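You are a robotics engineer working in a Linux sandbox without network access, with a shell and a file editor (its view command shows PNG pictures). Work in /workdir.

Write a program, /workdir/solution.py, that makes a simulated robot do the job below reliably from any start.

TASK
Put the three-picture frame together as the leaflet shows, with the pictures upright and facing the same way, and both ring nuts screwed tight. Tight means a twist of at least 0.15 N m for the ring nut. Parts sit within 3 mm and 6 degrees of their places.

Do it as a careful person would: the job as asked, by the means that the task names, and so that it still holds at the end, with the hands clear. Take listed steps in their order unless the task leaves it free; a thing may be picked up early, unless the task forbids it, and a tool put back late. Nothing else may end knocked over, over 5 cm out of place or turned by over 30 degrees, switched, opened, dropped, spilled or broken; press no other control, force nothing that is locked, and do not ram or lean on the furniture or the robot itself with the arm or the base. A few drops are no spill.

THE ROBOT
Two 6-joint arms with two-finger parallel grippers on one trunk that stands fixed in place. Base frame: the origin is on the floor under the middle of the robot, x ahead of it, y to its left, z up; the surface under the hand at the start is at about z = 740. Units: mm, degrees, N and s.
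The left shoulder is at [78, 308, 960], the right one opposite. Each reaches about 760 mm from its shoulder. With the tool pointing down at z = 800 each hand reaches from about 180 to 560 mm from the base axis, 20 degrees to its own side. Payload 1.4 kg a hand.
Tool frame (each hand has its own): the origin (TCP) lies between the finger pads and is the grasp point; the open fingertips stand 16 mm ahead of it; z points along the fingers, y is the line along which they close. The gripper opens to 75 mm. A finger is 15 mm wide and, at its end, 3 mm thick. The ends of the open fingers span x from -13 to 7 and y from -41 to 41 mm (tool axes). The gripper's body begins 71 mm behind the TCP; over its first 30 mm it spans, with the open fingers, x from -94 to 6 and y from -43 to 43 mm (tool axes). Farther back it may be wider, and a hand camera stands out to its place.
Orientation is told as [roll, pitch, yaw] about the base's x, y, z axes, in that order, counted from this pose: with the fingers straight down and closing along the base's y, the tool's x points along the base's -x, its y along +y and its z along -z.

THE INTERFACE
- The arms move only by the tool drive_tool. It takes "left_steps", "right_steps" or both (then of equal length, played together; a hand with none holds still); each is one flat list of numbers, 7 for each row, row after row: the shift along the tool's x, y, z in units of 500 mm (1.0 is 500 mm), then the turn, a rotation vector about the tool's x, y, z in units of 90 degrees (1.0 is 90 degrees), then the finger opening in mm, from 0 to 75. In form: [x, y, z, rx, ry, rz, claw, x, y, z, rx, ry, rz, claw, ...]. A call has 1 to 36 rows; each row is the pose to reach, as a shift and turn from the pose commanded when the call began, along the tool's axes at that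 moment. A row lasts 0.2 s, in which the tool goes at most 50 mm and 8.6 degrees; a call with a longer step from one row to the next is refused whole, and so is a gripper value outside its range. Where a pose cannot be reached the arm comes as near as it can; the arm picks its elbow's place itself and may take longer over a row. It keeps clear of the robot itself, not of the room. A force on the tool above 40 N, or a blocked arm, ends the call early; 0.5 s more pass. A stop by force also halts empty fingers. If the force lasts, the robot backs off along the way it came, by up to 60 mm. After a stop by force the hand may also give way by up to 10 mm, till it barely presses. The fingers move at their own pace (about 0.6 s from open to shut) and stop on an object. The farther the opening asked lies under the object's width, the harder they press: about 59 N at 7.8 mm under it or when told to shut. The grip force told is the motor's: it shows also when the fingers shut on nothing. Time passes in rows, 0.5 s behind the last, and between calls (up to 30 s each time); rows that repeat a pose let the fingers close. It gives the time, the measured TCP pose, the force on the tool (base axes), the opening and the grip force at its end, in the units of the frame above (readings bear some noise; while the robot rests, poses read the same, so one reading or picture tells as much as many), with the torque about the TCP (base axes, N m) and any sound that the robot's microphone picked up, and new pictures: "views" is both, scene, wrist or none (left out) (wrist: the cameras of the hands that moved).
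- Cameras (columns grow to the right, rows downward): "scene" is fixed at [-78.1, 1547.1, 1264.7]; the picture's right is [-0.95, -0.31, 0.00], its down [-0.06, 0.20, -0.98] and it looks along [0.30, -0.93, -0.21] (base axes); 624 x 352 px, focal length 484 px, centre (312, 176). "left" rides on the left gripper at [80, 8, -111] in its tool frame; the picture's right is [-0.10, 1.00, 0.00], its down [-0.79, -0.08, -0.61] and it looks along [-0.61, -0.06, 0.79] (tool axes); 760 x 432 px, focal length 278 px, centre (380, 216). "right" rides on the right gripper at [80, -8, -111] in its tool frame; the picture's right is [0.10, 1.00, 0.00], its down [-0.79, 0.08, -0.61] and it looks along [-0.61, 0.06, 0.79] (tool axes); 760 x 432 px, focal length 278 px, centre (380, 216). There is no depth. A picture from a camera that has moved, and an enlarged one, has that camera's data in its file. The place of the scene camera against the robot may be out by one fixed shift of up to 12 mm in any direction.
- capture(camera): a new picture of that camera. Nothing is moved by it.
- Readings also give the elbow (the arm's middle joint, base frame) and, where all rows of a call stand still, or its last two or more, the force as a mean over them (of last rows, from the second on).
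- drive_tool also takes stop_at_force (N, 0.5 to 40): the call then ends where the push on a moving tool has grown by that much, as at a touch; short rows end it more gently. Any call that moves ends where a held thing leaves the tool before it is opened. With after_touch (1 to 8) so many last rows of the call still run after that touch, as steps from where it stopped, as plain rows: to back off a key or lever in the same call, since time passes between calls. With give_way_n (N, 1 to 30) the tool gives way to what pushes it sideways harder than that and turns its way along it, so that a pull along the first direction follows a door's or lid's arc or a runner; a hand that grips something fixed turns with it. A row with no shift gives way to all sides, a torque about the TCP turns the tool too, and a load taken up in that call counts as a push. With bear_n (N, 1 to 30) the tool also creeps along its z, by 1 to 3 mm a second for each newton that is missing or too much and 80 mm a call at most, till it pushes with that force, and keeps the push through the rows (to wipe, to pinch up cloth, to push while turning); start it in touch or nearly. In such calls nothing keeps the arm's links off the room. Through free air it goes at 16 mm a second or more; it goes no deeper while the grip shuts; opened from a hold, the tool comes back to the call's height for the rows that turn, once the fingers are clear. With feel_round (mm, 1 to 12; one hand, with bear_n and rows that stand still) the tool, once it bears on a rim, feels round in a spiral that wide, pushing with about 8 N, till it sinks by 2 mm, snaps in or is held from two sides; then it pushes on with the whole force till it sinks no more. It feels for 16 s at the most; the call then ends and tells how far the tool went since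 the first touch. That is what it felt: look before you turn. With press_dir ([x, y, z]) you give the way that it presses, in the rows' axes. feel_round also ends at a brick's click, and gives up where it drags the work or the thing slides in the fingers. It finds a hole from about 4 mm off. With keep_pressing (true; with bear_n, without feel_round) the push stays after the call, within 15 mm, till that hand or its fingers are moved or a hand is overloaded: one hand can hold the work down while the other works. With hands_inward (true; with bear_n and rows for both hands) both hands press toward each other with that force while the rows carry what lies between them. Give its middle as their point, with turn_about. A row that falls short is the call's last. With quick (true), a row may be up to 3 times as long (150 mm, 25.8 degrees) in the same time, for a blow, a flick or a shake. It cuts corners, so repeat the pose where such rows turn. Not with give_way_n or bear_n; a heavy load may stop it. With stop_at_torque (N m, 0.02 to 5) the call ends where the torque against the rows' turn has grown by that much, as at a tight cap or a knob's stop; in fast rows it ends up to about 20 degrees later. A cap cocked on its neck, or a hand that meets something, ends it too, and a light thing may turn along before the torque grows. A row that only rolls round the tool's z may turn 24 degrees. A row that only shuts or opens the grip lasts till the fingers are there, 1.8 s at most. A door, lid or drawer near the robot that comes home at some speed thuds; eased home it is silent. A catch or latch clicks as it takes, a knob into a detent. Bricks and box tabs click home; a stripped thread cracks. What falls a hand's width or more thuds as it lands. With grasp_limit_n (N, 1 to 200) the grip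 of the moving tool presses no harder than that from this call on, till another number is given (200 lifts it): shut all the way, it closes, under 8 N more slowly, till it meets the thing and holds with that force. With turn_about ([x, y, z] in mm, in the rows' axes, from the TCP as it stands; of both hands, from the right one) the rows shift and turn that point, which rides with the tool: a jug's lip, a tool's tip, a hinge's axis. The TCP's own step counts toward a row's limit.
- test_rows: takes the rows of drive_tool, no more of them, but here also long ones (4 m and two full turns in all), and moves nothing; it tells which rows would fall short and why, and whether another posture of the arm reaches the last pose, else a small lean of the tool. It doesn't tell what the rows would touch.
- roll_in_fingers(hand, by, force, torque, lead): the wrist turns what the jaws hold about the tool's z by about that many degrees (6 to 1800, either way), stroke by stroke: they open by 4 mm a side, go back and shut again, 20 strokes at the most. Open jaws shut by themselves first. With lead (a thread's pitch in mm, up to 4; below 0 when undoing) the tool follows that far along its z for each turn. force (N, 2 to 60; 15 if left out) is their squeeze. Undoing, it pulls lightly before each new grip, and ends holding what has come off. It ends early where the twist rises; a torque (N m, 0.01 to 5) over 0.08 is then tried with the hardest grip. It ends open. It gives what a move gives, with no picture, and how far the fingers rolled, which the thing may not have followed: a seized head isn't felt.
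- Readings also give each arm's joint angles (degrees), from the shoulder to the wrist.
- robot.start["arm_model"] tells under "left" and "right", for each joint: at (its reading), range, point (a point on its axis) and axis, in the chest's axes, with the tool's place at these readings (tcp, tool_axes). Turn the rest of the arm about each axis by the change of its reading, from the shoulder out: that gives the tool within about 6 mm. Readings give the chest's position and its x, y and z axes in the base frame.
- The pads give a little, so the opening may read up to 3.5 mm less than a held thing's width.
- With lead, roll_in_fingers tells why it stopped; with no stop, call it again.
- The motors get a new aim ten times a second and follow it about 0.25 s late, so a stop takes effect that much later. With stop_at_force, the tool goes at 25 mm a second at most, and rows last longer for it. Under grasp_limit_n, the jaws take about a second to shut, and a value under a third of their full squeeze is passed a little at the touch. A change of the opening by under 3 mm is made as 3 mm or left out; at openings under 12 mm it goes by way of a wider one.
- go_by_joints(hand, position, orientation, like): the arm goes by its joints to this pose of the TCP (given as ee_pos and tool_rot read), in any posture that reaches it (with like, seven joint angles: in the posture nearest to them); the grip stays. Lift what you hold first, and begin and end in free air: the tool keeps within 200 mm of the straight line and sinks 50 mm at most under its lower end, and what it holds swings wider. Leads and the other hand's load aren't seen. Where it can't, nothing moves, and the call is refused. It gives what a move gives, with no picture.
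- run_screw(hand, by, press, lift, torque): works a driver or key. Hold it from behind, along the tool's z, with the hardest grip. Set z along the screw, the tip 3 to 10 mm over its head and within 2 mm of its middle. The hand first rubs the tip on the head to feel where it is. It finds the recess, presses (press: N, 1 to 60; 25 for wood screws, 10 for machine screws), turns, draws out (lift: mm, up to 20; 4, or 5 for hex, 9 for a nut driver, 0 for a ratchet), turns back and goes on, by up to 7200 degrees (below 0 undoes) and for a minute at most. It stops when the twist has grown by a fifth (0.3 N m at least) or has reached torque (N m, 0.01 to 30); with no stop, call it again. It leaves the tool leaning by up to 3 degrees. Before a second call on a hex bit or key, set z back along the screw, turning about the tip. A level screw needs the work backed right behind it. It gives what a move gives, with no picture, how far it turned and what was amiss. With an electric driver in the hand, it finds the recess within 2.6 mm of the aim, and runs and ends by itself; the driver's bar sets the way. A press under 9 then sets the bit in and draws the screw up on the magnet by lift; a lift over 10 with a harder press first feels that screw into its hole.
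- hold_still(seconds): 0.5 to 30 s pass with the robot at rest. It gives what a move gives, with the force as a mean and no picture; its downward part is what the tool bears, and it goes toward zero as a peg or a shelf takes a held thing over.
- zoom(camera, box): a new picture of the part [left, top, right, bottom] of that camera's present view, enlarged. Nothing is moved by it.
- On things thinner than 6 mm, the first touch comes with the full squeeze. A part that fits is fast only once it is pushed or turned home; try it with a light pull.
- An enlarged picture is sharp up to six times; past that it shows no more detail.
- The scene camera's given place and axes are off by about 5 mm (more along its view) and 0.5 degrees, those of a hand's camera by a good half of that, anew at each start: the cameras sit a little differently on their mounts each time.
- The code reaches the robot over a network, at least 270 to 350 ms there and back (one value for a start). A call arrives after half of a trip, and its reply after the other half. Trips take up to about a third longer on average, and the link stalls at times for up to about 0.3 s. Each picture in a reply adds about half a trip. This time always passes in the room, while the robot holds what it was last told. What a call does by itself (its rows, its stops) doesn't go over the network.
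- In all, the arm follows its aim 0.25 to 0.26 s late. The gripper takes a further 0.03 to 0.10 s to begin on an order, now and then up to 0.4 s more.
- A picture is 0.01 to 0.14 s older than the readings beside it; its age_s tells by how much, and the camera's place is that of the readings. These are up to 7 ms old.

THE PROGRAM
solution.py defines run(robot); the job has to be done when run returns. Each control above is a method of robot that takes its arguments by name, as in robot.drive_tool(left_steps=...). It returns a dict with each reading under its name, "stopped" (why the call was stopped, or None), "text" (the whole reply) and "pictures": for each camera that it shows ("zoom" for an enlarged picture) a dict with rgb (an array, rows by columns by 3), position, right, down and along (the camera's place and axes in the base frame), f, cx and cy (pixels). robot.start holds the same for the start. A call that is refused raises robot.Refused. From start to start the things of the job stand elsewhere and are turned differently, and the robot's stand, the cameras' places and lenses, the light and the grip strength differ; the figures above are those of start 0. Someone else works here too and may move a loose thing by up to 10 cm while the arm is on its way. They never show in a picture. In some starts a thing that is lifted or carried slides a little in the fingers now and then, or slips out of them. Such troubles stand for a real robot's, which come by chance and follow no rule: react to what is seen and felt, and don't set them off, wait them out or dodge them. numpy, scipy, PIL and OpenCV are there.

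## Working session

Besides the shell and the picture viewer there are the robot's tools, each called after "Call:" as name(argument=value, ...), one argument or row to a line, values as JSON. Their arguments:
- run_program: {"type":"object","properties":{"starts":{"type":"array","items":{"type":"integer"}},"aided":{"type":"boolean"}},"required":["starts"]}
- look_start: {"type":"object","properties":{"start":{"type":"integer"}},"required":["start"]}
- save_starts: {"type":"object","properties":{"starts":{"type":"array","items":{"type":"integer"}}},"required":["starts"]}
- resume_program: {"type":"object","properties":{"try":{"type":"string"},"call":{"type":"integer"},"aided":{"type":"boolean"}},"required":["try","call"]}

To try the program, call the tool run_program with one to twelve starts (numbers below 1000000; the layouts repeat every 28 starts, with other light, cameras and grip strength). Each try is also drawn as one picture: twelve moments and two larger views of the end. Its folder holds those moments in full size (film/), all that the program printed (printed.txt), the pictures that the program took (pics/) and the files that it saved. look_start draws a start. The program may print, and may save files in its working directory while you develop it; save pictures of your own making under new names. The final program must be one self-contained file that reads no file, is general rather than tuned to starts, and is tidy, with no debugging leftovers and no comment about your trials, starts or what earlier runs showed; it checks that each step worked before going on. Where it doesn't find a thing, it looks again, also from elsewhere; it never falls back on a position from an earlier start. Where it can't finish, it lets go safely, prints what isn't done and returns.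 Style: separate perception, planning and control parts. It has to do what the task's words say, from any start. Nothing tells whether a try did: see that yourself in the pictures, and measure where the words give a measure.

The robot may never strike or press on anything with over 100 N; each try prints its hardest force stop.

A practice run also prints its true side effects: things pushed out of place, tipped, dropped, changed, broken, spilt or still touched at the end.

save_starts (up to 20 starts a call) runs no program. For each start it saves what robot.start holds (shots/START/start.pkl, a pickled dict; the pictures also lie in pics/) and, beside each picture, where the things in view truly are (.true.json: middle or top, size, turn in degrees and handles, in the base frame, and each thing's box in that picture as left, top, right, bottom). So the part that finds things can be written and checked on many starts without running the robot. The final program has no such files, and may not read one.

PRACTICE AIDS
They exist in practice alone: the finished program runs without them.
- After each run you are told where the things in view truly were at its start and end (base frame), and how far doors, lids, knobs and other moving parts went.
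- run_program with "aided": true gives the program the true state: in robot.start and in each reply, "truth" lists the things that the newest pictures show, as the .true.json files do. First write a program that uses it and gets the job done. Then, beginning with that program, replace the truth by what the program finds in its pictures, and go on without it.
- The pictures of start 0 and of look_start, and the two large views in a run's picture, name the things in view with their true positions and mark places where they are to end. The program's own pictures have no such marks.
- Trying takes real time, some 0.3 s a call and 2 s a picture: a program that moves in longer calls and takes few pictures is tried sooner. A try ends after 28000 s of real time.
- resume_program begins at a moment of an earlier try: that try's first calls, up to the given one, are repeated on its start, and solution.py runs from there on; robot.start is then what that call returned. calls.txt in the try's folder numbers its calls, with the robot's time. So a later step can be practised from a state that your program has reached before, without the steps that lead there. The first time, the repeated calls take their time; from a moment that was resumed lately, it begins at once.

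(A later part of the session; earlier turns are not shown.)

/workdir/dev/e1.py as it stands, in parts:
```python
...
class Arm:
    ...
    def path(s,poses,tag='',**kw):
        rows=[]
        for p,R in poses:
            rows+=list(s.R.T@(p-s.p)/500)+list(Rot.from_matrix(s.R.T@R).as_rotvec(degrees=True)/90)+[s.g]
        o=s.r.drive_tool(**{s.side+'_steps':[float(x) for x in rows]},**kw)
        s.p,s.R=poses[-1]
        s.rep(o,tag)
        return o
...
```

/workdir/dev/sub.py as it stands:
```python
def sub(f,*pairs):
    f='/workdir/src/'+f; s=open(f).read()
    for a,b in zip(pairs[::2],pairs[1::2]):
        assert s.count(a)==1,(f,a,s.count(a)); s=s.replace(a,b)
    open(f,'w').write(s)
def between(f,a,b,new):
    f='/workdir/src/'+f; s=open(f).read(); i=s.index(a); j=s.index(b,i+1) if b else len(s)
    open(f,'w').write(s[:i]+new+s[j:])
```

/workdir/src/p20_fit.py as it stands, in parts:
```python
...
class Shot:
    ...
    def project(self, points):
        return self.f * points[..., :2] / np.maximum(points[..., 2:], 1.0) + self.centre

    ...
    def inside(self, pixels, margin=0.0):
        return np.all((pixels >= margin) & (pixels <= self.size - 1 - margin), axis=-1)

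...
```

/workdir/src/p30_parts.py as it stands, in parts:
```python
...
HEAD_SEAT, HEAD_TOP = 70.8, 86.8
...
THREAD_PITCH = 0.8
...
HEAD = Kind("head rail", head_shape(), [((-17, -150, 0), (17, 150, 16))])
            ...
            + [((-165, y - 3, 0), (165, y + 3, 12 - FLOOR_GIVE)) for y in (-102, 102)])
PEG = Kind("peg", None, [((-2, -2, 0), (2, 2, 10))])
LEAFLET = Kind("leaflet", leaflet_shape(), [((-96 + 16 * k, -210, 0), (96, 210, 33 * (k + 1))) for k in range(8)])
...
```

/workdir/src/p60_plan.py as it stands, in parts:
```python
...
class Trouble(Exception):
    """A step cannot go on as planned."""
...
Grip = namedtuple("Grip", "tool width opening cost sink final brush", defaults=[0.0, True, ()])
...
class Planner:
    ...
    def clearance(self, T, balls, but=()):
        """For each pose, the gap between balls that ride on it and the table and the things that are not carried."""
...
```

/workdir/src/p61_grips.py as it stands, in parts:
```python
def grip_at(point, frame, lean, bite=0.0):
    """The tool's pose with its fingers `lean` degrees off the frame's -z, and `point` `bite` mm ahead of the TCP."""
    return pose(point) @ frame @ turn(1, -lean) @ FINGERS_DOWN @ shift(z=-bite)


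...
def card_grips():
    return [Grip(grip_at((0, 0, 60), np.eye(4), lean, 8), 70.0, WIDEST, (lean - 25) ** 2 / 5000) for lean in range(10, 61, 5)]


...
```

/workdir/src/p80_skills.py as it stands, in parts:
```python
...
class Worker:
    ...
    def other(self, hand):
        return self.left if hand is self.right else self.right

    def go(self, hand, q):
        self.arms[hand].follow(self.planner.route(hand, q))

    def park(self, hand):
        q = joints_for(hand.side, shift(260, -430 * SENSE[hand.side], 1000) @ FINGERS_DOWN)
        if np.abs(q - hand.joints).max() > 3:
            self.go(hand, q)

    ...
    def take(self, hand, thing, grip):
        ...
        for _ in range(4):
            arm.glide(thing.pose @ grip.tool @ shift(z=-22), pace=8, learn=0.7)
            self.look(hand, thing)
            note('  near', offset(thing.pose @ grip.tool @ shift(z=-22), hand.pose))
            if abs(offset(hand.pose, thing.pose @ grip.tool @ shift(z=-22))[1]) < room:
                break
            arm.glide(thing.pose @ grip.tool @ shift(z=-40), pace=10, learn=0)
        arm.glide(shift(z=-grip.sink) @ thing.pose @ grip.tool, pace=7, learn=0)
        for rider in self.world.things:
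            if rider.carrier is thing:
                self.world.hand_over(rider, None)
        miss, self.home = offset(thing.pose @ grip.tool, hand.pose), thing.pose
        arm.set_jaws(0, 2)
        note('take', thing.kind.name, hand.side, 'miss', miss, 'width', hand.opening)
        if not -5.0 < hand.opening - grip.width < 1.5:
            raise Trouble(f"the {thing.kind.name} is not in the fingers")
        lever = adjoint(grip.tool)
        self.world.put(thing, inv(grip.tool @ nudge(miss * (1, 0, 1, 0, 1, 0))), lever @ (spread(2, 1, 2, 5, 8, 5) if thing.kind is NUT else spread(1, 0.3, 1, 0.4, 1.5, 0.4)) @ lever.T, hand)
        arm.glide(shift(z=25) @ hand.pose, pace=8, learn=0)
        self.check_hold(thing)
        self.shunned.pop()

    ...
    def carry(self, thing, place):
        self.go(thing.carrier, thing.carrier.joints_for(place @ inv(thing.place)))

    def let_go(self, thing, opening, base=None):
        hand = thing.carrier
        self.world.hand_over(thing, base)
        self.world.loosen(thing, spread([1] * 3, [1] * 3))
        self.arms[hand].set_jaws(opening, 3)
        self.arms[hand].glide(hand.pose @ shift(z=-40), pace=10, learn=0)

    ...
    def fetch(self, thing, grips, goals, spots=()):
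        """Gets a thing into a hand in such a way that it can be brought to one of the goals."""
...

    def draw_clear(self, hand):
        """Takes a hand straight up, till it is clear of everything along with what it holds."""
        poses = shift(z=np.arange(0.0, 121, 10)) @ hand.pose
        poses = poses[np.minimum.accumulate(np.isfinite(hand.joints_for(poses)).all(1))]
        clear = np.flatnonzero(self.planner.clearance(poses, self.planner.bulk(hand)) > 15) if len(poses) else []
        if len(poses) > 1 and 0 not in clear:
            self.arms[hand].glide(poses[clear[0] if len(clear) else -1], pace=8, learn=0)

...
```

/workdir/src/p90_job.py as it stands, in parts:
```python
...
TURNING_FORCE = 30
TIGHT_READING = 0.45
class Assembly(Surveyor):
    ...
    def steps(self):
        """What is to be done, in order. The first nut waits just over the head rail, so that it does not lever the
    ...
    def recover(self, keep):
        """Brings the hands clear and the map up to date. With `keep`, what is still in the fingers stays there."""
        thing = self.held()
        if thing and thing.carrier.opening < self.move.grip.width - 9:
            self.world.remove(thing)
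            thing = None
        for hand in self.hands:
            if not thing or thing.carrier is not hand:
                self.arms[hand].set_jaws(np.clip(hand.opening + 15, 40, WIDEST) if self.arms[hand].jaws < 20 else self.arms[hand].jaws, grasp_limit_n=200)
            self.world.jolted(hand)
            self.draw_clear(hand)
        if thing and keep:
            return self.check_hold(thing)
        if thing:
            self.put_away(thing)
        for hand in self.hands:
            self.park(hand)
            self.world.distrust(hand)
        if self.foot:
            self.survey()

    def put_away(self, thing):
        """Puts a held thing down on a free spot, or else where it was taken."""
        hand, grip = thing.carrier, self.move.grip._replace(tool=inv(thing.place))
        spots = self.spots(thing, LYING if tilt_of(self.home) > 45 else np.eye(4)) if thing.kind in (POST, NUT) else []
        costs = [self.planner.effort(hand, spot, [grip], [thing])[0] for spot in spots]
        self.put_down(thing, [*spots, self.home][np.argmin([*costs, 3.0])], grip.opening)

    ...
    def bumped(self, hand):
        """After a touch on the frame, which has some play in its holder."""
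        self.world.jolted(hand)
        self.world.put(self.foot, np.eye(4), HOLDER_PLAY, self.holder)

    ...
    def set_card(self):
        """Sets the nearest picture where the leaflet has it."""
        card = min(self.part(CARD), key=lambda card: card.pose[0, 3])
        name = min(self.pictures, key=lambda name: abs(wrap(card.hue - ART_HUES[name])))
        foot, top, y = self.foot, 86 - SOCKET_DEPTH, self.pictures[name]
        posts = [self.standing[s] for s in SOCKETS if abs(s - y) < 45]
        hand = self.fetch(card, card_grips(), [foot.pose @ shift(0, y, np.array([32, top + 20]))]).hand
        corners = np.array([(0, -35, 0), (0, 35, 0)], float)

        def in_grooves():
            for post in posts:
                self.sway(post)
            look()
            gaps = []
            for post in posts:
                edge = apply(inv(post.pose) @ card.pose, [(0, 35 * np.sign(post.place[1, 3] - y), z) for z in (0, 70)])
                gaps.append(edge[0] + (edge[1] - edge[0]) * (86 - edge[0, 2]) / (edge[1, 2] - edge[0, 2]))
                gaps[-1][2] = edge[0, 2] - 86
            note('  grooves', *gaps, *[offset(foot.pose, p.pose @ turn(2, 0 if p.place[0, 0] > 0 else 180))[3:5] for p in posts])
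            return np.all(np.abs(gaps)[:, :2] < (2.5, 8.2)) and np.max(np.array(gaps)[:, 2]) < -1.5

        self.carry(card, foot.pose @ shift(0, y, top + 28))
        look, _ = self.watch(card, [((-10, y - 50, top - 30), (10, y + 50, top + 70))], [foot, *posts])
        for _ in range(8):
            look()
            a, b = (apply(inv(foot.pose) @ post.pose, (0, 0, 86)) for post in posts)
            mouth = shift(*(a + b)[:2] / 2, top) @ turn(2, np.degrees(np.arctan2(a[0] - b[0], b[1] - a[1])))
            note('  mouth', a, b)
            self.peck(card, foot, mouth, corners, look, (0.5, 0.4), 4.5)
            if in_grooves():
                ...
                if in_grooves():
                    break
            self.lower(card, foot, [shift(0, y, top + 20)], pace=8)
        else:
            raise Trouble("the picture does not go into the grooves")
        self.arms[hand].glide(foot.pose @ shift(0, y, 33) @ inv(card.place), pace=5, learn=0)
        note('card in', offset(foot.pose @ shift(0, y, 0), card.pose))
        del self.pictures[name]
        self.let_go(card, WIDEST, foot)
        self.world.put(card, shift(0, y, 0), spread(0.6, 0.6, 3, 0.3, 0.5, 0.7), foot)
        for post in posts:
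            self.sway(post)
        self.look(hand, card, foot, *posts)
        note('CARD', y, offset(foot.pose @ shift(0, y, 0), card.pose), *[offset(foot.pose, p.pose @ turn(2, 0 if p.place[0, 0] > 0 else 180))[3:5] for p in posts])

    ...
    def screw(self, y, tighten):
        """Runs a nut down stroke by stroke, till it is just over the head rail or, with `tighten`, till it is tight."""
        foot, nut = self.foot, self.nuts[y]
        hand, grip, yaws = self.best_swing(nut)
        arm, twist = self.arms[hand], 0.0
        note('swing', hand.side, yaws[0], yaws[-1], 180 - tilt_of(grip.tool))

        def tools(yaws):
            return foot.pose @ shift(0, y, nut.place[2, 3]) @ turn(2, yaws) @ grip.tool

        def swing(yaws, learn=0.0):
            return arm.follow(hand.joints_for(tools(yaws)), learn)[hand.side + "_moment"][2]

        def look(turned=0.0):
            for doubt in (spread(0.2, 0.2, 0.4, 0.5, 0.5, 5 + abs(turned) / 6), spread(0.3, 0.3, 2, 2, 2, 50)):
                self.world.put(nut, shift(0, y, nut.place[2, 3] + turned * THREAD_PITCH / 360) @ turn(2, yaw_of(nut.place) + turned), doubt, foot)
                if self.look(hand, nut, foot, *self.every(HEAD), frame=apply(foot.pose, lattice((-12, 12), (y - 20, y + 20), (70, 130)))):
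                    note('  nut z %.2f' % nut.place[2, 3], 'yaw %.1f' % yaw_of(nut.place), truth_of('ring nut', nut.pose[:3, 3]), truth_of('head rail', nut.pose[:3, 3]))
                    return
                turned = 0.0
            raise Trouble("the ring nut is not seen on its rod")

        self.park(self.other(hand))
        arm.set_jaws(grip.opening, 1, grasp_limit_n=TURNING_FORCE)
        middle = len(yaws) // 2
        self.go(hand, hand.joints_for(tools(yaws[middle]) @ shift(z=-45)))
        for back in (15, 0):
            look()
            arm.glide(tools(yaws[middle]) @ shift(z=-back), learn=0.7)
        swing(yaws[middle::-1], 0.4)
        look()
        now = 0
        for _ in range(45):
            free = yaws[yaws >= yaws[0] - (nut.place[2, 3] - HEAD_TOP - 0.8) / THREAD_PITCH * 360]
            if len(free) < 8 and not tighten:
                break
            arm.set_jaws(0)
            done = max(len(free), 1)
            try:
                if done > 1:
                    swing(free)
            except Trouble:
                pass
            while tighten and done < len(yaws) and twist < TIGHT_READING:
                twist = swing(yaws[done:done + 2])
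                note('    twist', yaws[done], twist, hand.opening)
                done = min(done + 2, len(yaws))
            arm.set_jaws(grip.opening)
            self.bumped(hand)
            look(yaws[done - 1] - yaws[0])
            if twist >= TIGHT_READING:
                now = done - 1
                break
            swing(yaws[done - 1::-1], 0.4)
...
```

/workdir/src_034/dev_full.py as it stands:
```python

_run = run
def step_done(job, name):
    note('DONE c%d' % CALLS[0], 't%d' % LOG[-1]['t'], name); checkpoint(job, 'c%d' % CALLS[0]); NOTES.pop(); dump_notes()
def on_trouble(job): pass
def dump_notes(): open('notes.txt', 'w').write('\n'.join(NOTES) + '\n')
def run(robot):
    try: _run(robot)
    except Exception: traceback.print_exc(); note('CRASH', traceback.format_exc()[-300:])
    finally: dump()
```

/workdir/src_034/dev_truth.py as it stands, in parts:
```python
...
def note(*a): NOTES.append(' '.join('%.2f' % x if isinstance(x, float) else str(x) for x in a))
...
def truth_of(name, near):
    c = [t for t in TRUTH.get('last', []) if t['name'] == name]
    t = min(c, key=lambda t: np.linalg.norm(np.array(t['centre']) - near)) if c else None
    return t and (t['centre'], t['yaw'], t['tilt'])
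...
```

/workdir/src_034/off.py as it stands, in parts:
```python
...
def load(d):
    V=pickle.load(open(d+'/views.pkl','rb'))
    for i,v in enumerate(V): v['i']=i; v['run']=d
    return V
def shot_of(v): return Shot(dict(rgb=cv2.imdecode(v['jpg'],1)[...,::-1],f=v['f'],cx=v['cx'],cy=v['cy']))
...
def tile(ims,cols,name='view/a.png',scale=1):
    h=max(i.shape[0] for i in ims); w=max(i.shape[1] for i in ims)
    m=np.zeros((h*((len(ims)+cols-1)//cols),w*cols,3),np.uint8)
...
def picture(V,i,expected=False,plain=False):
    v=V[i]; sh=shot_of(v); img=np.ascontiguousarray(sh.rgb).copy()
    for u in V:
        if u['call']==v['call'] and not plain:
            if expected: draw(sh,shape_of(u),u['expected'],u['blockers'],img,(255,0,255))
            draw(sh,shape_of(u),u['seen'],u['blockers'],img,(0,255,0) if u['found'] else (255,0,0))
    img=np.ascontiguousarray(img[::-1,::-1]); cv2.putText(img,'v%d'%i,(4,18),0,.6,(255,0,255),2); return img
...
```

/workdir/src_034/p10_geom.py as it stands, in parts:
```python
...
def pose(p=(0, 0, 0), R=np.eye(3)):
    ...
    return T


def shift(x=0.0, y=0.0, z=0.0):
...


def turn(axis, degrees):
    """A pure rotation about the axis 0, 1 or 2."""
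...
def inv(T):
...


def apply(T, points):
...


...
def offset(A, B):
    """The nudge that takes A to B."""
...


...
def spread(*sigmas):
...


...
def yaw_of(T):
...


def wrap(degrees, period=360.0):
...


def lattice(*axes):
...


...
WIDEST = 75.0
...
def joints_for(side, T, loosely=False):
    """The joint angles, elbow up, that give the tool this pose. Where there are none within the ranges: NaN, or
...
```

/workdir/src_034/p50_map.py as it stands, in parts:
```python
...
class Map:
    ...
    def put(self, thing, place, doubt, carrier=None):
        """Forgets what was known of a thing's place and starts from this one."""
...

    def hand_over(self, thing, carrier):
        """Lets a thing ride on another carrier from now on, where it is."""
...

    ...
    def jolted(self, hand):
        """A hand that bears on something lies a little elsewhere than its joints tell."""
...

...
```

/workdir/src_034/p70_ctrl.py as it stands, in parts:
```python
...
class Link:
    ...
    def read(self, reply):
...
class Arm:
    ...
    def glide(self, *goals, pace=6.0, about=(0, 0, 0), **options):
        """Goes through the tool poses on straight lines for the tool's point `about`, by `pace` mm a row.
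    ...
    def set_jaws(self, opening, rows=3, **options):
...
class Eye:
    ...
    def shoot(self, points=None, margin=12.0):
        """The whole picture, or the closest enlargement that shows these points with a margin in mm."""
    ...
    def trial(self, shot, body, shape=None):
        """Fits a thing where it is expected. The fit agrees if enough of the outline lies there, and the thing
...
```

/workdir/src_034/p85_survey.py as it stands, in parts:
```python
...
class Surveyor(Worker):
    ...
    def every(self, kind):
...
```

```bash
cd /workdir; W=150 ./nt 033_start13 | awk '/DONE.*head rail/{f=1} f' | grep -v '  aim\|  trim\|^D v\|twist\|nut z' | head -60; grep -h twist runs/033_start17/notes.txt | awk '{printf "%s/%s/%s ", $2,$3,$4}' | cut -c1-1500
```

```text
DONE c462 t856 the head rail
move ring nut 1.07 left lean 119 17.88 [468.52 231.82 756.23] False
  near [1.31 0.56 -1.02 0.23 -0.42 0.04]
take ring nut left miss [0.03 -0.90 -0.24 0.11 0.18 -0.23] width 15.20
put down 5 [-0.12 -1.36 0.07]
move ring nut 0.26 left lean 73 24.00 [467.51 -213.20 868.12] True
  near [1.08 1.46 -0.50 0.02 -0.34 0.41]
take ring nut left miss [0.19 0.96 0.51 -0.31 -0.41 0.08] width 22.60
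  view [0.91 -0.40 -0.06] [123.52 234.97 -111.64] q [61.46 48.94 72.77 -9.64 126.85 15.82]
  PECK c506 [-0.50 0.38 -4.79]
  nut at [-0.43 -0.04 -4.97 -0.18 -1.04 0.33]
NUT ON [-0.15 -141.09 91.25] ([466.0, -221.0, 887.0], 70.0, 0)
DONE c512 t959 putting on the right ring nut
swing right 100.00 -80.00 10.00
DONE c592 t1219 running down the right ring nut
move ring nut 1.15 left lean 104 16.00 [359.08 -3.37 751.02] False
  near [-2.04 -0.60 -0.48 0.55 -0.15 0.25]
take ring nut left miss [0.75 4.09 -8.63 -0.41 0.51 -0.05] width 0.00
TROUBLE c603 the ring nut is not in the fingers
move ring nut 1.32 left lean 118 19.75 [358.97 -2.88 750.95] False
  near [0.71 -1.85 2.09 0.86 0.87 -0.84]
take ring nut left miss [-0.03 5.13 -4.79 -0.77 0.06 -0.04] width 0.00
TROUBLE c635 the ring nut is not in the fingers
move ring nut 1.23 left lean 90 16.00 [466.15 227.54 756.18] False
  near [-0.04 -1.57 -0.48 -0.50 -0.47 0.11]
take ring nut left miss [-0.99 -0.02 -0.05 -0.29 -0.14 0.02] width 15.20
put down 5 [-0.36 0.96 -0.02]
move ring nut 0.29 left lean 73 24.00 [463.50 66.59 868.02] True
  near [0.37 0.65 0.01 0.07 1.22 0.03]
take ring nut left miss [-0.42 -1.15 0.02 0.15 0.10 -0.07] width 22.60
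  view [0.95 0.30 -0.09] [-61.79 275.63 -54.20] q [48.67 20.16 114.36 -1.71 149.35 44.71]
  PECK c699 [-0.32 0.01 -4.48]
  nut at [0.54 0.19 -4.27 1.18 0.04 -0.30]
NUT ON [-0.05 141.08 91.75] ([465.0, 61.0, 887.0], 108.0, 0)
DONE c705 t1461 putting on the left ring nut
swing left 60.00 -120.00 10.00
DONE c857 t1844 tightening the left ring nut
swing right 100.00 -80.00 10.00
STOP 946 stopped in row 3 (right hand): the held thing left the tool; the commanded pose is now the measured one
TROUBLE c947 the right arm was stopped: stopped in row 3 (right hand): the held thing left the tool; the commanded pose is now the measured one
swing right 100.00 -80.00 10.00
STOP 989 stopped in row 3 (right hand): the held thing left the tool; the commanded pose is now the measured one
TROUBLE c990 the right arm was stopped: stopped in row 3 (right hand): the held thing left the tool; the commanded pose is now the measured one
swing right 100.00 -80.00 10.00
DONE c1043 t2195 tightening the right ring nut
swing left 60.00 -120.00 10.00
DONE c1065 t2236 checking the left ring nut
-65.00/0.10/14.90 -75.00/0.11/14.90 -85.00/0.07/14.90 -95.00/0.07/14.90 -105.00/0.06/14.90 -115.00/0.07/14.90 60.00/0.11/14.90 50.00/0.08/14.90 40.00/0.09/14.90 30.00/0.09/14.90 20.00/0.07/14.90 10.00/0.06/14.90 0.00/0.10/14.90 -10.00/0.07/14.90 -20.00/0.07/14.90 -30.00/0.11/14.90 -40.00/0.10/14.90 -50.00/0.07/14.90 -60.00/0.07/14.90 -70.00/0.11/14.90 -80.00/0.10/14.90 -90.00/0.12/14.90 -100.00/0.07/14.90 -110.00/0.09/14.90 60.00/0.08/14.90 50.00/0.08/14.90 40.00/0.12/14.90 30.00/0.09/14.90 20.00/0.07/14.90 10.00/0.08/14.90 0.00/0.10/14.90 -10.00/0.11/14.90 -20.00/0.08/14.90 -30.00/0.10/14.90 -40.00/0.09/14.90 -50.00/0.03/14.90 -60.00/0.07/14.90 -70.00/0.09/14.90 -80.00/0.09/14.90 -90.00/0.12/14.90 -100.00/0.05/14.90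 -110.00/0.10/14.90 60.00/0.09/14.90 50.00/0.10/14.90 40.00/0.08/14.90 30.00/0.09/14.90 20.00/0.15/14.90 10.00/0.12/14.90 0.00/0.17/14.90 -10.00/0.22/14.90 -20.00/0.31/15.20 -30.00/0.26/15.50 -40.00/0.14/15.50 -50.00/0.04/14.90 -60.00/0.18/14.90 -70.00/0.27/15.20 -80.00/0.37/15.20 -90.00/0.37/15.50 -100.00/0.45/15.80 105.00/0.13/15.80 95.00/0.05/15.80 85.00/0.07/15.80 75.00/0.07/15.80 65.00/0.07/15.80 55.00/0.05/15.80 45.00/0.06/15.80 35.00/0.11/15.80 25.00/0.07/15.80 15.00/0.07/15.80 5.00/0.06/15.50 -5.00/0.08/15.50 -15.00/0.08/15.50 -25.00/0.11/15.50 -35.00/0.06/15.50 -45.00/0.11/15.50 -55.00/0.05/15.50 -65.00/0.08/15.50 105.00/0.07/15.80 95.00/0.11/15.50 85.00/0.07/15.50 75.00/0.10/15.50 65.00/0.08/15.50 55.00/0.14/15.50 45.00/0.08/15.50 35.00/0.08/15.50 25.00/
```

```bash
cd /workdir; grep -n -B8 'TROUBLE c603\|TROUBLE c635' runs/033_start13/notes.txt | cut -c1-170; python3 - <<'E'
import pickle
L=pickle.load(open('/workdir/runs/033_start13/log.pkl','rb'))
for l in L:
    if 596<l['call']<604 or 628<l['call']<636: print(l['call'],l['side'],l['cmd'][:3,3].round(1),l['q'].round(1),l['F'],l['w'])
E
```

```text
855-  v551 l tray z1.0 sup 0.98 24  [-0.92 -1.15 0.89 -0.21 0.23 -0.04] sd [1.40 1.30 1.00 0.30 0.30 0.40] 0.1s
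856-  v552 l leaflet z1.0 sup 0.33 7 LOST [0.22 -0.06 0.04 0.10 0.01 -0.19] sd [3.60 6.50 1.70 0.90 0.80 1.30] 0.1s
857-D v553 l ring nut score 0.72  sup [0.87 0.87 0.87] 50 at 532,166 tilt 1 dz 0 true 14
858-move ring nut 1.15 left lean 104 16.00 [359.08 -3.37 751.02] False
859-  v554 l ring nut z3.7 sup 0.89 70  [-1.16 -0.33 -0.37 0.14 0.50 0.42] sd [1.80 1.40 1.10 0.80 1.20 1.50] 0.3s
860-  v555 l ring nut z3.9 sup 0.90 73  [-0.36 -0.47 0.17 -0.06 0.67 0.40] sd [0.80 0.50 0.40 0.50 0.90 1.40] 0.0s
861-  near [-2.04 -0.60 -0.48 0.55 -0.15 0.25]
862-take ring nut left miss [0.75 4.09 -8.63 -0.41 0.51 -0.05] width 0.00
863:TROUBLE c603 the ring nut is not in the fingers
--
907-  v599 l tray z1.0 sup 0.97 27  [-8.34 -0.41 0.46 0.10 -0.02 -0.11] sd [1.50 1.40 1.00 0.30 0.30 0.50] 0.1s
908-  v600 l leaflet z1.0 sup 0.99 10  [2.05 -17.28 1.04 0.91 0.91 1.91] sd [3.80 7.30 1.80 0.90 0.70 1.30] 0.0s
909-D v601 l ring nut score 0.76  sup [0.91 0.91 0.90] 48 at 526,175 tilt 24 dz 3 true 20
910-move ring nut 1.32 left lean 118 19.75 [358.97 -2.88 750.95] False
911-  v602 l ring nut z4.4 sup 0.92 50  [0.46 0.59 -0.70 1.59 -3.14 24.48] sd [2.00 1.20 1.30 0.50 1.50 6.50] 0.4s
912-  v603 l ring nut z5.0 sup 0.83 48  [-0.74 -1.04 -0.85 0.56 -0.21 1.06] sd [2.60 1.30 1.10 0.40 0.60 1.30] 0.3s
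913-  near [0.71 -1.85 2.09 0.86 0.87 -0.84]
914-take ring nut left miss [-0.03 5.13 -4.79 -0.77 0.06 -0.04] width 0.00
915:TROUBLE c635 the ring nut is not in the fingers
597 left [497.2 144.8 878. ] [18.3 43.7 65.9 57.2 87.9  1.6] [-1.5, 1.1, 0.4] 29.6
598 left [524.4 173.  805.7] [ 7.6 45.9 82.2 35.8 79.6 55.9] [-1.1, -1.1, -0.5] 29.6
600 left [531.1 162.7 788.1] [ 8.2 48.5 82.4 32.5 79.6 56. ] [-3.9, 0.8, 1.1] 29.6
602 left [532.4 158.9 765. ] [ 8.4 50.6 82.  31.9 79.7 56.3] [-8.4, 2.2, 5.7] 30.0
603 left [532.4 158.9 765. ] [ 8.6 51.3 80.4 31.5 79.3 56.6] [-0.4, 1.2, 2.8] 0.0
629 left [494.7 146.5 880.6] [18.4 42.2 67.7 57.1 88.   1.4] [0.3, 0.9, 0.9] 30.0
630 left [526.  189.1 798.6] [  9.2  48.9  75.2  46.8  63.5 -72.8] [-2.4, -0.8, 1.4] 30.0
632 left [521.5 185.3 789.1] [  6.5  38.8 108.7   3.8  53.7 -76.9] [4.5, -1.8, -1.8] 30.0
634 left [529.1 166.  767.7] [  7.8  41.4 107.8  -0.6  53.8 -75.3] [-5.4, 1.7, 4.6] 30.0
635 left [529.1 166.  767.7] [  8.   41.4 107.8  -1.7  53.8 -75.3] [-1.1, 0.8, 3.1] 0.0
```

```bash
cd /workdir; python3 src/off.py runs/033_start13 554 555 602 603
```

```text
(no output)
```

View /workdir/view/a.png

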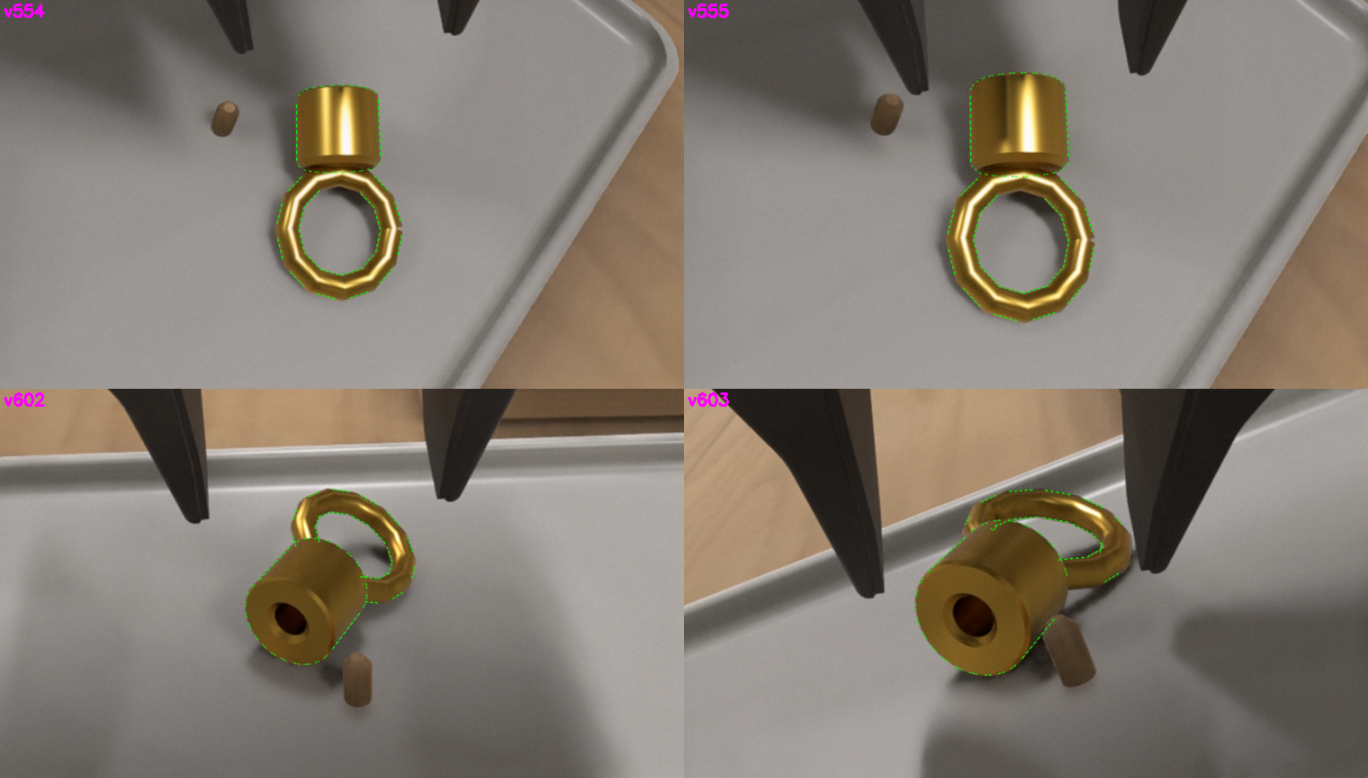

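```bash
cd /workdir; python3 - <<'E'
import sys,glob; sys.argv=['x']
exec(open('src/off.py').read())
ims=[]
for d in sorted(glob.glob('runs/03[1-3]_start*')):
    try: V=load(d)
    except Exception: continue
    n=0
    for v in V:
        if v['name']=='ring nut' and v['f']>700 and n<2:
            sh=shot_of(v)
            for T,b,g in v['blockers']:
                if b.shape==(1,2,3) and np.allclose(b[0,1],(2,2,10)):
                    px=sh.project(apply(T,[(0,0,0),(0,0,10)]))
                    if T[2,3]>50 and T[2,3]<260 and sh.inside(px,70).all() and n<2:
                        img=np.ascontiguousarray(sh.rgb).copy(); cv2.line(img,tuple(px[0].astype(int)),tuple(px[1].astype(int)),(0,255,0),1)
                        s=sh.f/T[2,3]; c=px.mean(0); M=np.array([[-8/s,0,100+c[0]*8/s],[0,-8/s,100+c[1]*8/s]])
                        im=cv2.warpAffine(img,M,(200,200)); cv2.putText(im,d[5:8]+'_'+d[14:]+' v%d'%v['i'],(2,12),0,.4,(255,0,255),1); ims.append(im); n+=1
tile(ims[:28],7)
print(len(ims))
E
```

```text
10
```

View /workdir/view/a.png

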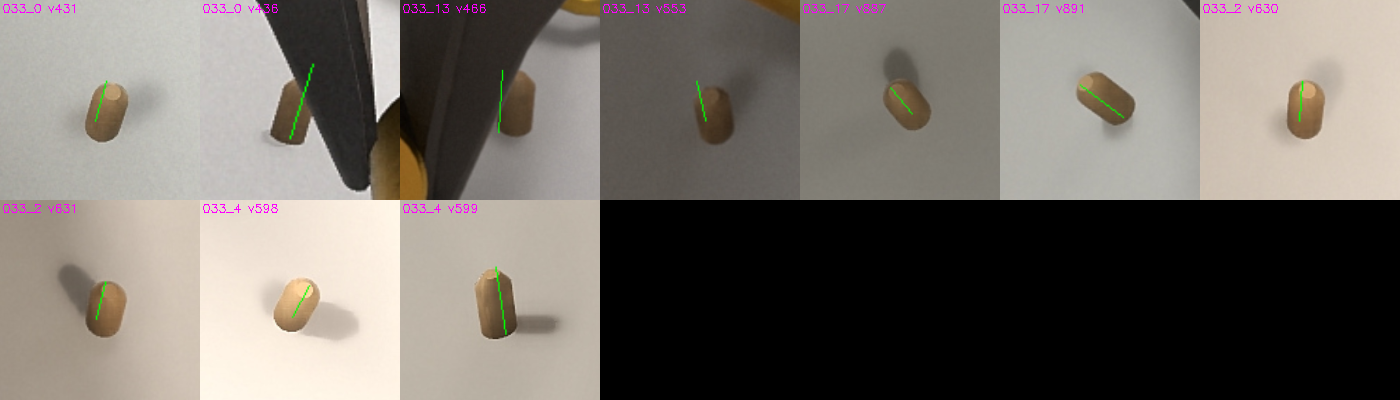

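```bash
cd /workdir; python3 - <<'E'
import sys; sys.path.insert(0,'dev')
from sub import *
sub('p30_parts.py','[((-2, -2, 0), (2, 2, 10))]','[((-3.3, -3.3, 0), (3.3, 3.3, 10))]')
sub('p80_skills.py','''        for rider in self.world.things:
            if rider.carrier is thing:
                self.world.hand_over(rider, None)
        miss, self.home = offset(thing.pose @ grip.tool, hand.pose), thing.pose
        arm.set_jaws(0, 2)
''','''        miss, self.home = offset(thing.pose @ grip.tool, hand.pose), thing.pose
        if miss[2] < -4.5:
            note('take', thing.kind.name, hand.side, 'miss', miss)
            raise Trouble(f"the fingers do not get around the {thing.kind.name}")
        for rider in self.world.things:
            if rider.carrier is thing:
                self.world.hand_over(rider, None)
        arm.set_jaws(0, 2)
''')
sub('p61_grips.py','''    return [Grip(grip_at((0, 0, 60), np.eye(4), lean, 8), 70.0, WIDEST, (lean - 25) ** 2 / 5000) for lean in range(10, 61, 5)]
''','''    """Grips across the edges and, for where those are out of reach, across the faces."""
    return ([Grip(grip_at((0, 0, 60), np.eye(4), lean, 8), 70.0, WIDEST, (lean - 25) ** 2 / 5000) for lean in range(10, 61, 5)]
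            + [Grip(grip_at((0, 0, 60), turn(2, yaw) @ shift(x=along), lean, 8), 5.0, 30, 1.2 + (lean - 20) ** 2 / 5000 + (along / 60) ** 2)
               for yaw in (90, 270) for along in (0, -12, -22) for lean in range(10, 56, 5)])
''')
sub('p90_job.py','''        hand = self.fetch(card, card_grips(), [foot.pose @ shift(0, y, np.array([32, top + 20]))]).hand
        corners = np.array([(0, -35, 0), (0, 35, 0)], float)
''','''        move = self.fetch(card, card_grips(), [foot.pose @ shift(0, y, np.array([32, top + 12]))])
        hand, corners = move.hand, np.array([(0, -35, 0), (0, 35, 0)], float)
''','self.carry(card, foot.pose @ shift(0, y, top + 28))','self.carry(card, foot.pose @ shift(0, y, top + 24))','self.let_go(card, WIDEST, foot)','self.let_go(card, move.grip.opening, foot)')
between('p90_job.py','        def look(turned=0.0):',None,'''        def look(turned=0.0):
            shot = eye.shoot(apply(foot.pose, lattice((-12, 12), (y - 20, y + 20), (70, 130))))
            for body in (foot, *self.every(HEAD)):
                eye.fit(shot, body)
            place, supports = shift(0, y, nut.place[2, 3] + turned * THREAD_PITCH / 360) @ turn(2, yaw_of(nut.place) + turned), {}
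            for slip, give in itertools.product((0, 45, -45, 90), (0.4, 2.0)):
                if max(supports.values(), default=0) < 0.8:
                    self.world.put(nut, place @ turn(2, slip), spread(0.25, 0.25, give, 0.7, 0.7, 18), foot)
                    fit = eye.trial(shot, nut)
                    supports[slip, give] = fit.support * fit.found
            slip, give = max(supports, key=supports.get)
            self.world.put(nut, place @ turn(2, slip), spread(0.25, 0.25, give, 0.7, 0.7, 18), foot)
            if not eye.fit(shot, nut).found:
                raise Trouble("the ring nut is not seen on its rod")
            note('  nut z %.2f' % nut.place[2, 3], 'slip %.0f' % yaw_of(inv(place) @ nut.place), len(supports), truth_of('ring nut', nut.pose[:3, 3]), truth_of('head rail', nut.pose[:3, 3]))
            return wrap(yaw_of(inv(place) @ nut.place), 180)

        def stroke(free):
            """Turns the nut through the first `free` yaws, and to tighten it on by small steps.
            Returns the number of yaws gone through and the highest twist read."""
            done, twist = 1, 0.0
            arm.set_jaws(0, grasp_limit_n=200 if tighten and free < len(yaws) else TURNING_FORCE)
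            while done < (len(yaws) if tighten else free) and twist < TIGHT_READING and hand.opening > 12:
                try:
                    twist = max(twist, swing(yaws[done:max(free, done + 2)]))
                    done = min(max(free, done + 2), len(yaws))
                    note('    twist', yaws[done - 1], twist, hand.opening)
                except Trouble:
                    done = max(np.abs(hand.joints_for(tools(yaws), loosely=True) - hand.joints).max(1).argmin(), done) + 1
            arm.set_jaws(grip.opening)
            self.bumped(hand)
            return done, twist

        self.park(self.other(hand))
        arm.set_jaws(grip.opening, 1)
        middle = len(yaws) // 2
        self.go(hand, hand.joints_for(tools(yaws[middle]) @ shift(z=-45)))
        for back in (15, 0):
            look()
            arm.glide(tools(yaws[middle]) @ shift(z=-back), learn=0.7)
        done = middle + 1
        for _ in range(45):
            free = np.count_nonzero(yaws >= yaws[0] - (nut.place[2, 3] - HEAD_TOP - 0.8) / THREAD_PITCH * 360)
            if free < 8 and not tighten:
                break
            swing(yaws[done - 1::-1], 0.4)
            done, twist = stroke(free)
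            slip = look(yaws[done - 1] - yaws[0])
            if nut.place[2, 3] < HEAD_TOP + 1.5 and (twist >= TIGHT_READING or twist >= 0.75 * TIGHT_READING and abs(slip) > 25):
                break
        else:
            raise Trouble("the ring nut does not run down its rod")
        swing(np.linspace(yaws[done - 1], yaws[middle], abs(done - 1 - middle) + 1))
        arm.glide(tools(yaws[middle]) @ shift(z=-45), pace=10, learn=0)
        arm.set_jaws(grip.opening, 1, grasp_limit_n=200)
''')
sub('p90_job.py','arm, twist = self.arms[hand], 0.0','arm, eye = self.arms[hand], self.eyes[hand]')
E
grep -h 'nut z' runs/033_start17/notes.txt | cut -c1-110 | sed -n '1,100p' | awk '{printf "%s ", $3}'; echo; grep -h ' ring nut z' runs/033_start{17,0,2}/notes.txt | grep -v '^D' | awk '{printf "%s ", $7}' | cut -c1-1500
```

```text
ring ring ring ring ring ring ring ring ring ring ring ring ring ring ring ring ring 91.36 ring 91.42 ring 91.30 ring 90.98 ring 90.62 ring 90.24 ring 89.85 ring 89.46 ring 89.06 ring 88.65 ring 88.25 ring 87.83 ring 87.48 ring ring ring ring ring ring ring ring ring ring ring ring ring ring ring ring ring 91.53 ring 91.74 ring 91.70 ring 91.21 ring 90.79 ring 90.45 ring 90.05 ring 89.67 ring 89.22 ring 88.74 ring 88.33 ring 87.89 ring 87.53 ring 87.07 ring 86.67 ring 86.36 ring 87.46 ring 87.36 ring 87.15 ring 87.01 ring 86.81 
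0.90 0.88 0.64 0.63 0.88 0.86 0.92 0.92 0.96 0.95 0.95 0.95 0.81 0.94 0.84 0.88 0.88 0.87 0.77 0.79 0.80 0.81 0.78 0.80 0.78 0.79 0.77 0.80 0.78 0.91 0.92 0.92 0.92 0.93 0.88 0.92 0.91 0.91 0.97 0.92 0.97 0.86 0.91 0.83 0.76 0.79 0.82 0.87 0.82 0.83 0.77 0.75 0.77 0.70 0.74 0.71 0.71 0.70 0.65 0.64 0.82 0.68 0.78 0.84 0.85 0.86 0.82 0.74 0.81 0.89 0.90 0.92 0.93 0.90 0.89 0.91 0.89 0.90 0.90 0.90 0.89 0.92 0.93 0.94 0.93 0.93 0.89 0.92 0.94 0.96 0.94 0.95 0.97 0.95 0.98 0.90 0.84 0.87 0.70 0.74 0.73 0.90 0.84 0.86 0.86 0.86 0.85 0.84 0.85 0.82 0.85 0.78 0.87 0.86 0.88 0.86 0.87 0.92 0.91 0.91 0.84 0.92 0.85 0.92 0.79 0.85 0.84 0.72 0.80 0.83 0.89 0.83 0.83 0.86 0.71 0.82 0.84 0.81 0.84 0.80 0.85 0.83 0.86 0.70 0.82 0.81 0.83 0.82 0.78 0.82 0.82 0.81 0.82 0.80 0.83 0.83 0.83 0.81 0.78 0.83 0.85 0.50 0.49 0.51 0.81 0.82 0.82 0.45 0.47 0.50 0.81 0.85 0.80 0.44 0.46 0.36 0.82 0.83 0.81 0.40 0.45 0.53 0.79 0.81 0.81 0.44 0.85 0.88 0.89 0.92 0.91 0.88 0.90 0.90 0.93 0.90 0.93 0.91 0.92 0.93 0.90 0.87 0.94 0.94 0.95 0.96 0.90 0.94 0.95 0.92 0.86 0.96 0.83 0.94 0.91 0.95 0.85 0.95 0.97 0.96 0.96 0.88 0.80 0.76 0.83 0.86 0.87 0.85 0.85 0.84 0.85 0.85 0.86 0.85 0.83 0.77 0.90 0.89 0.69 0.70 0.92 0.89 0.85 0.93 0.90 0.97 0.90 0.97 0.86 0.96 0.81 0.89 0.79 0.75 0.79 0.83 0.83 0.78 0.75 0.73 0.77 0.72 0.76 0.69 0.69 0.72 0.71 0.69 0.62 0.79 0.84 0.87 0.79 0.77 0.78 0.87 0.85 0.63 0.66 0.90 0.67 0.66 0.90 0.68 0.67 0.91 0.61 0.68 0.90 0.66 0.67 0.91 0.88 
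```

```bash
cd /workdir; python3 - <<'E'
import sys; sys.path.insert(0,'dev')
from sub import *
sub('p90_job.py','default=0) < 0.8:','default=0) < 0.7:','''        done = middle + 1
        for _ in range(45):''','''        swing(yaws[middle::-1], 0.4)
        look()
        done = 1
        for _ in range(45):''','''            swing(yaws[done - 1::-1], 0.4)
            done, twist''','''            if done > 1:
                swing(yaws[done - 1::-1], 0.4)
            done, twist''','''            self.world.jolted(hand)
            self.draw_clear(hand)
        if thing and keep:''','''            self.world.jolted(hand)
            self.draw_clear(hand)
        if thing and (keep or self.caught(thing)):''','''                if thing:
                    self.put_away(thing)
                for hand in self.hands:
                    self.park(hand)
                return''','''                if thing and self.caught(thing):
                    self.let_go(thing, self.move.grip.opening)
                elif thing:
                    self.put_away(thing)
                for hand in self.hands:
                    self.park(hand)
                return''')
sub('p80_skills.py','''    def draw_clear(self, hand):''','''    def caught(self, thing):
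        """Whether a held thing is still among others, so that it would drag them along."""
        return self.planner.clearance(thing.pose[None], thing.kind.balls)[0] < 0

    def draw_clear(self, hand):''')
E
./mk.sh src/dev_truth.py src/dev_full.py
```

```text
(no output)
```

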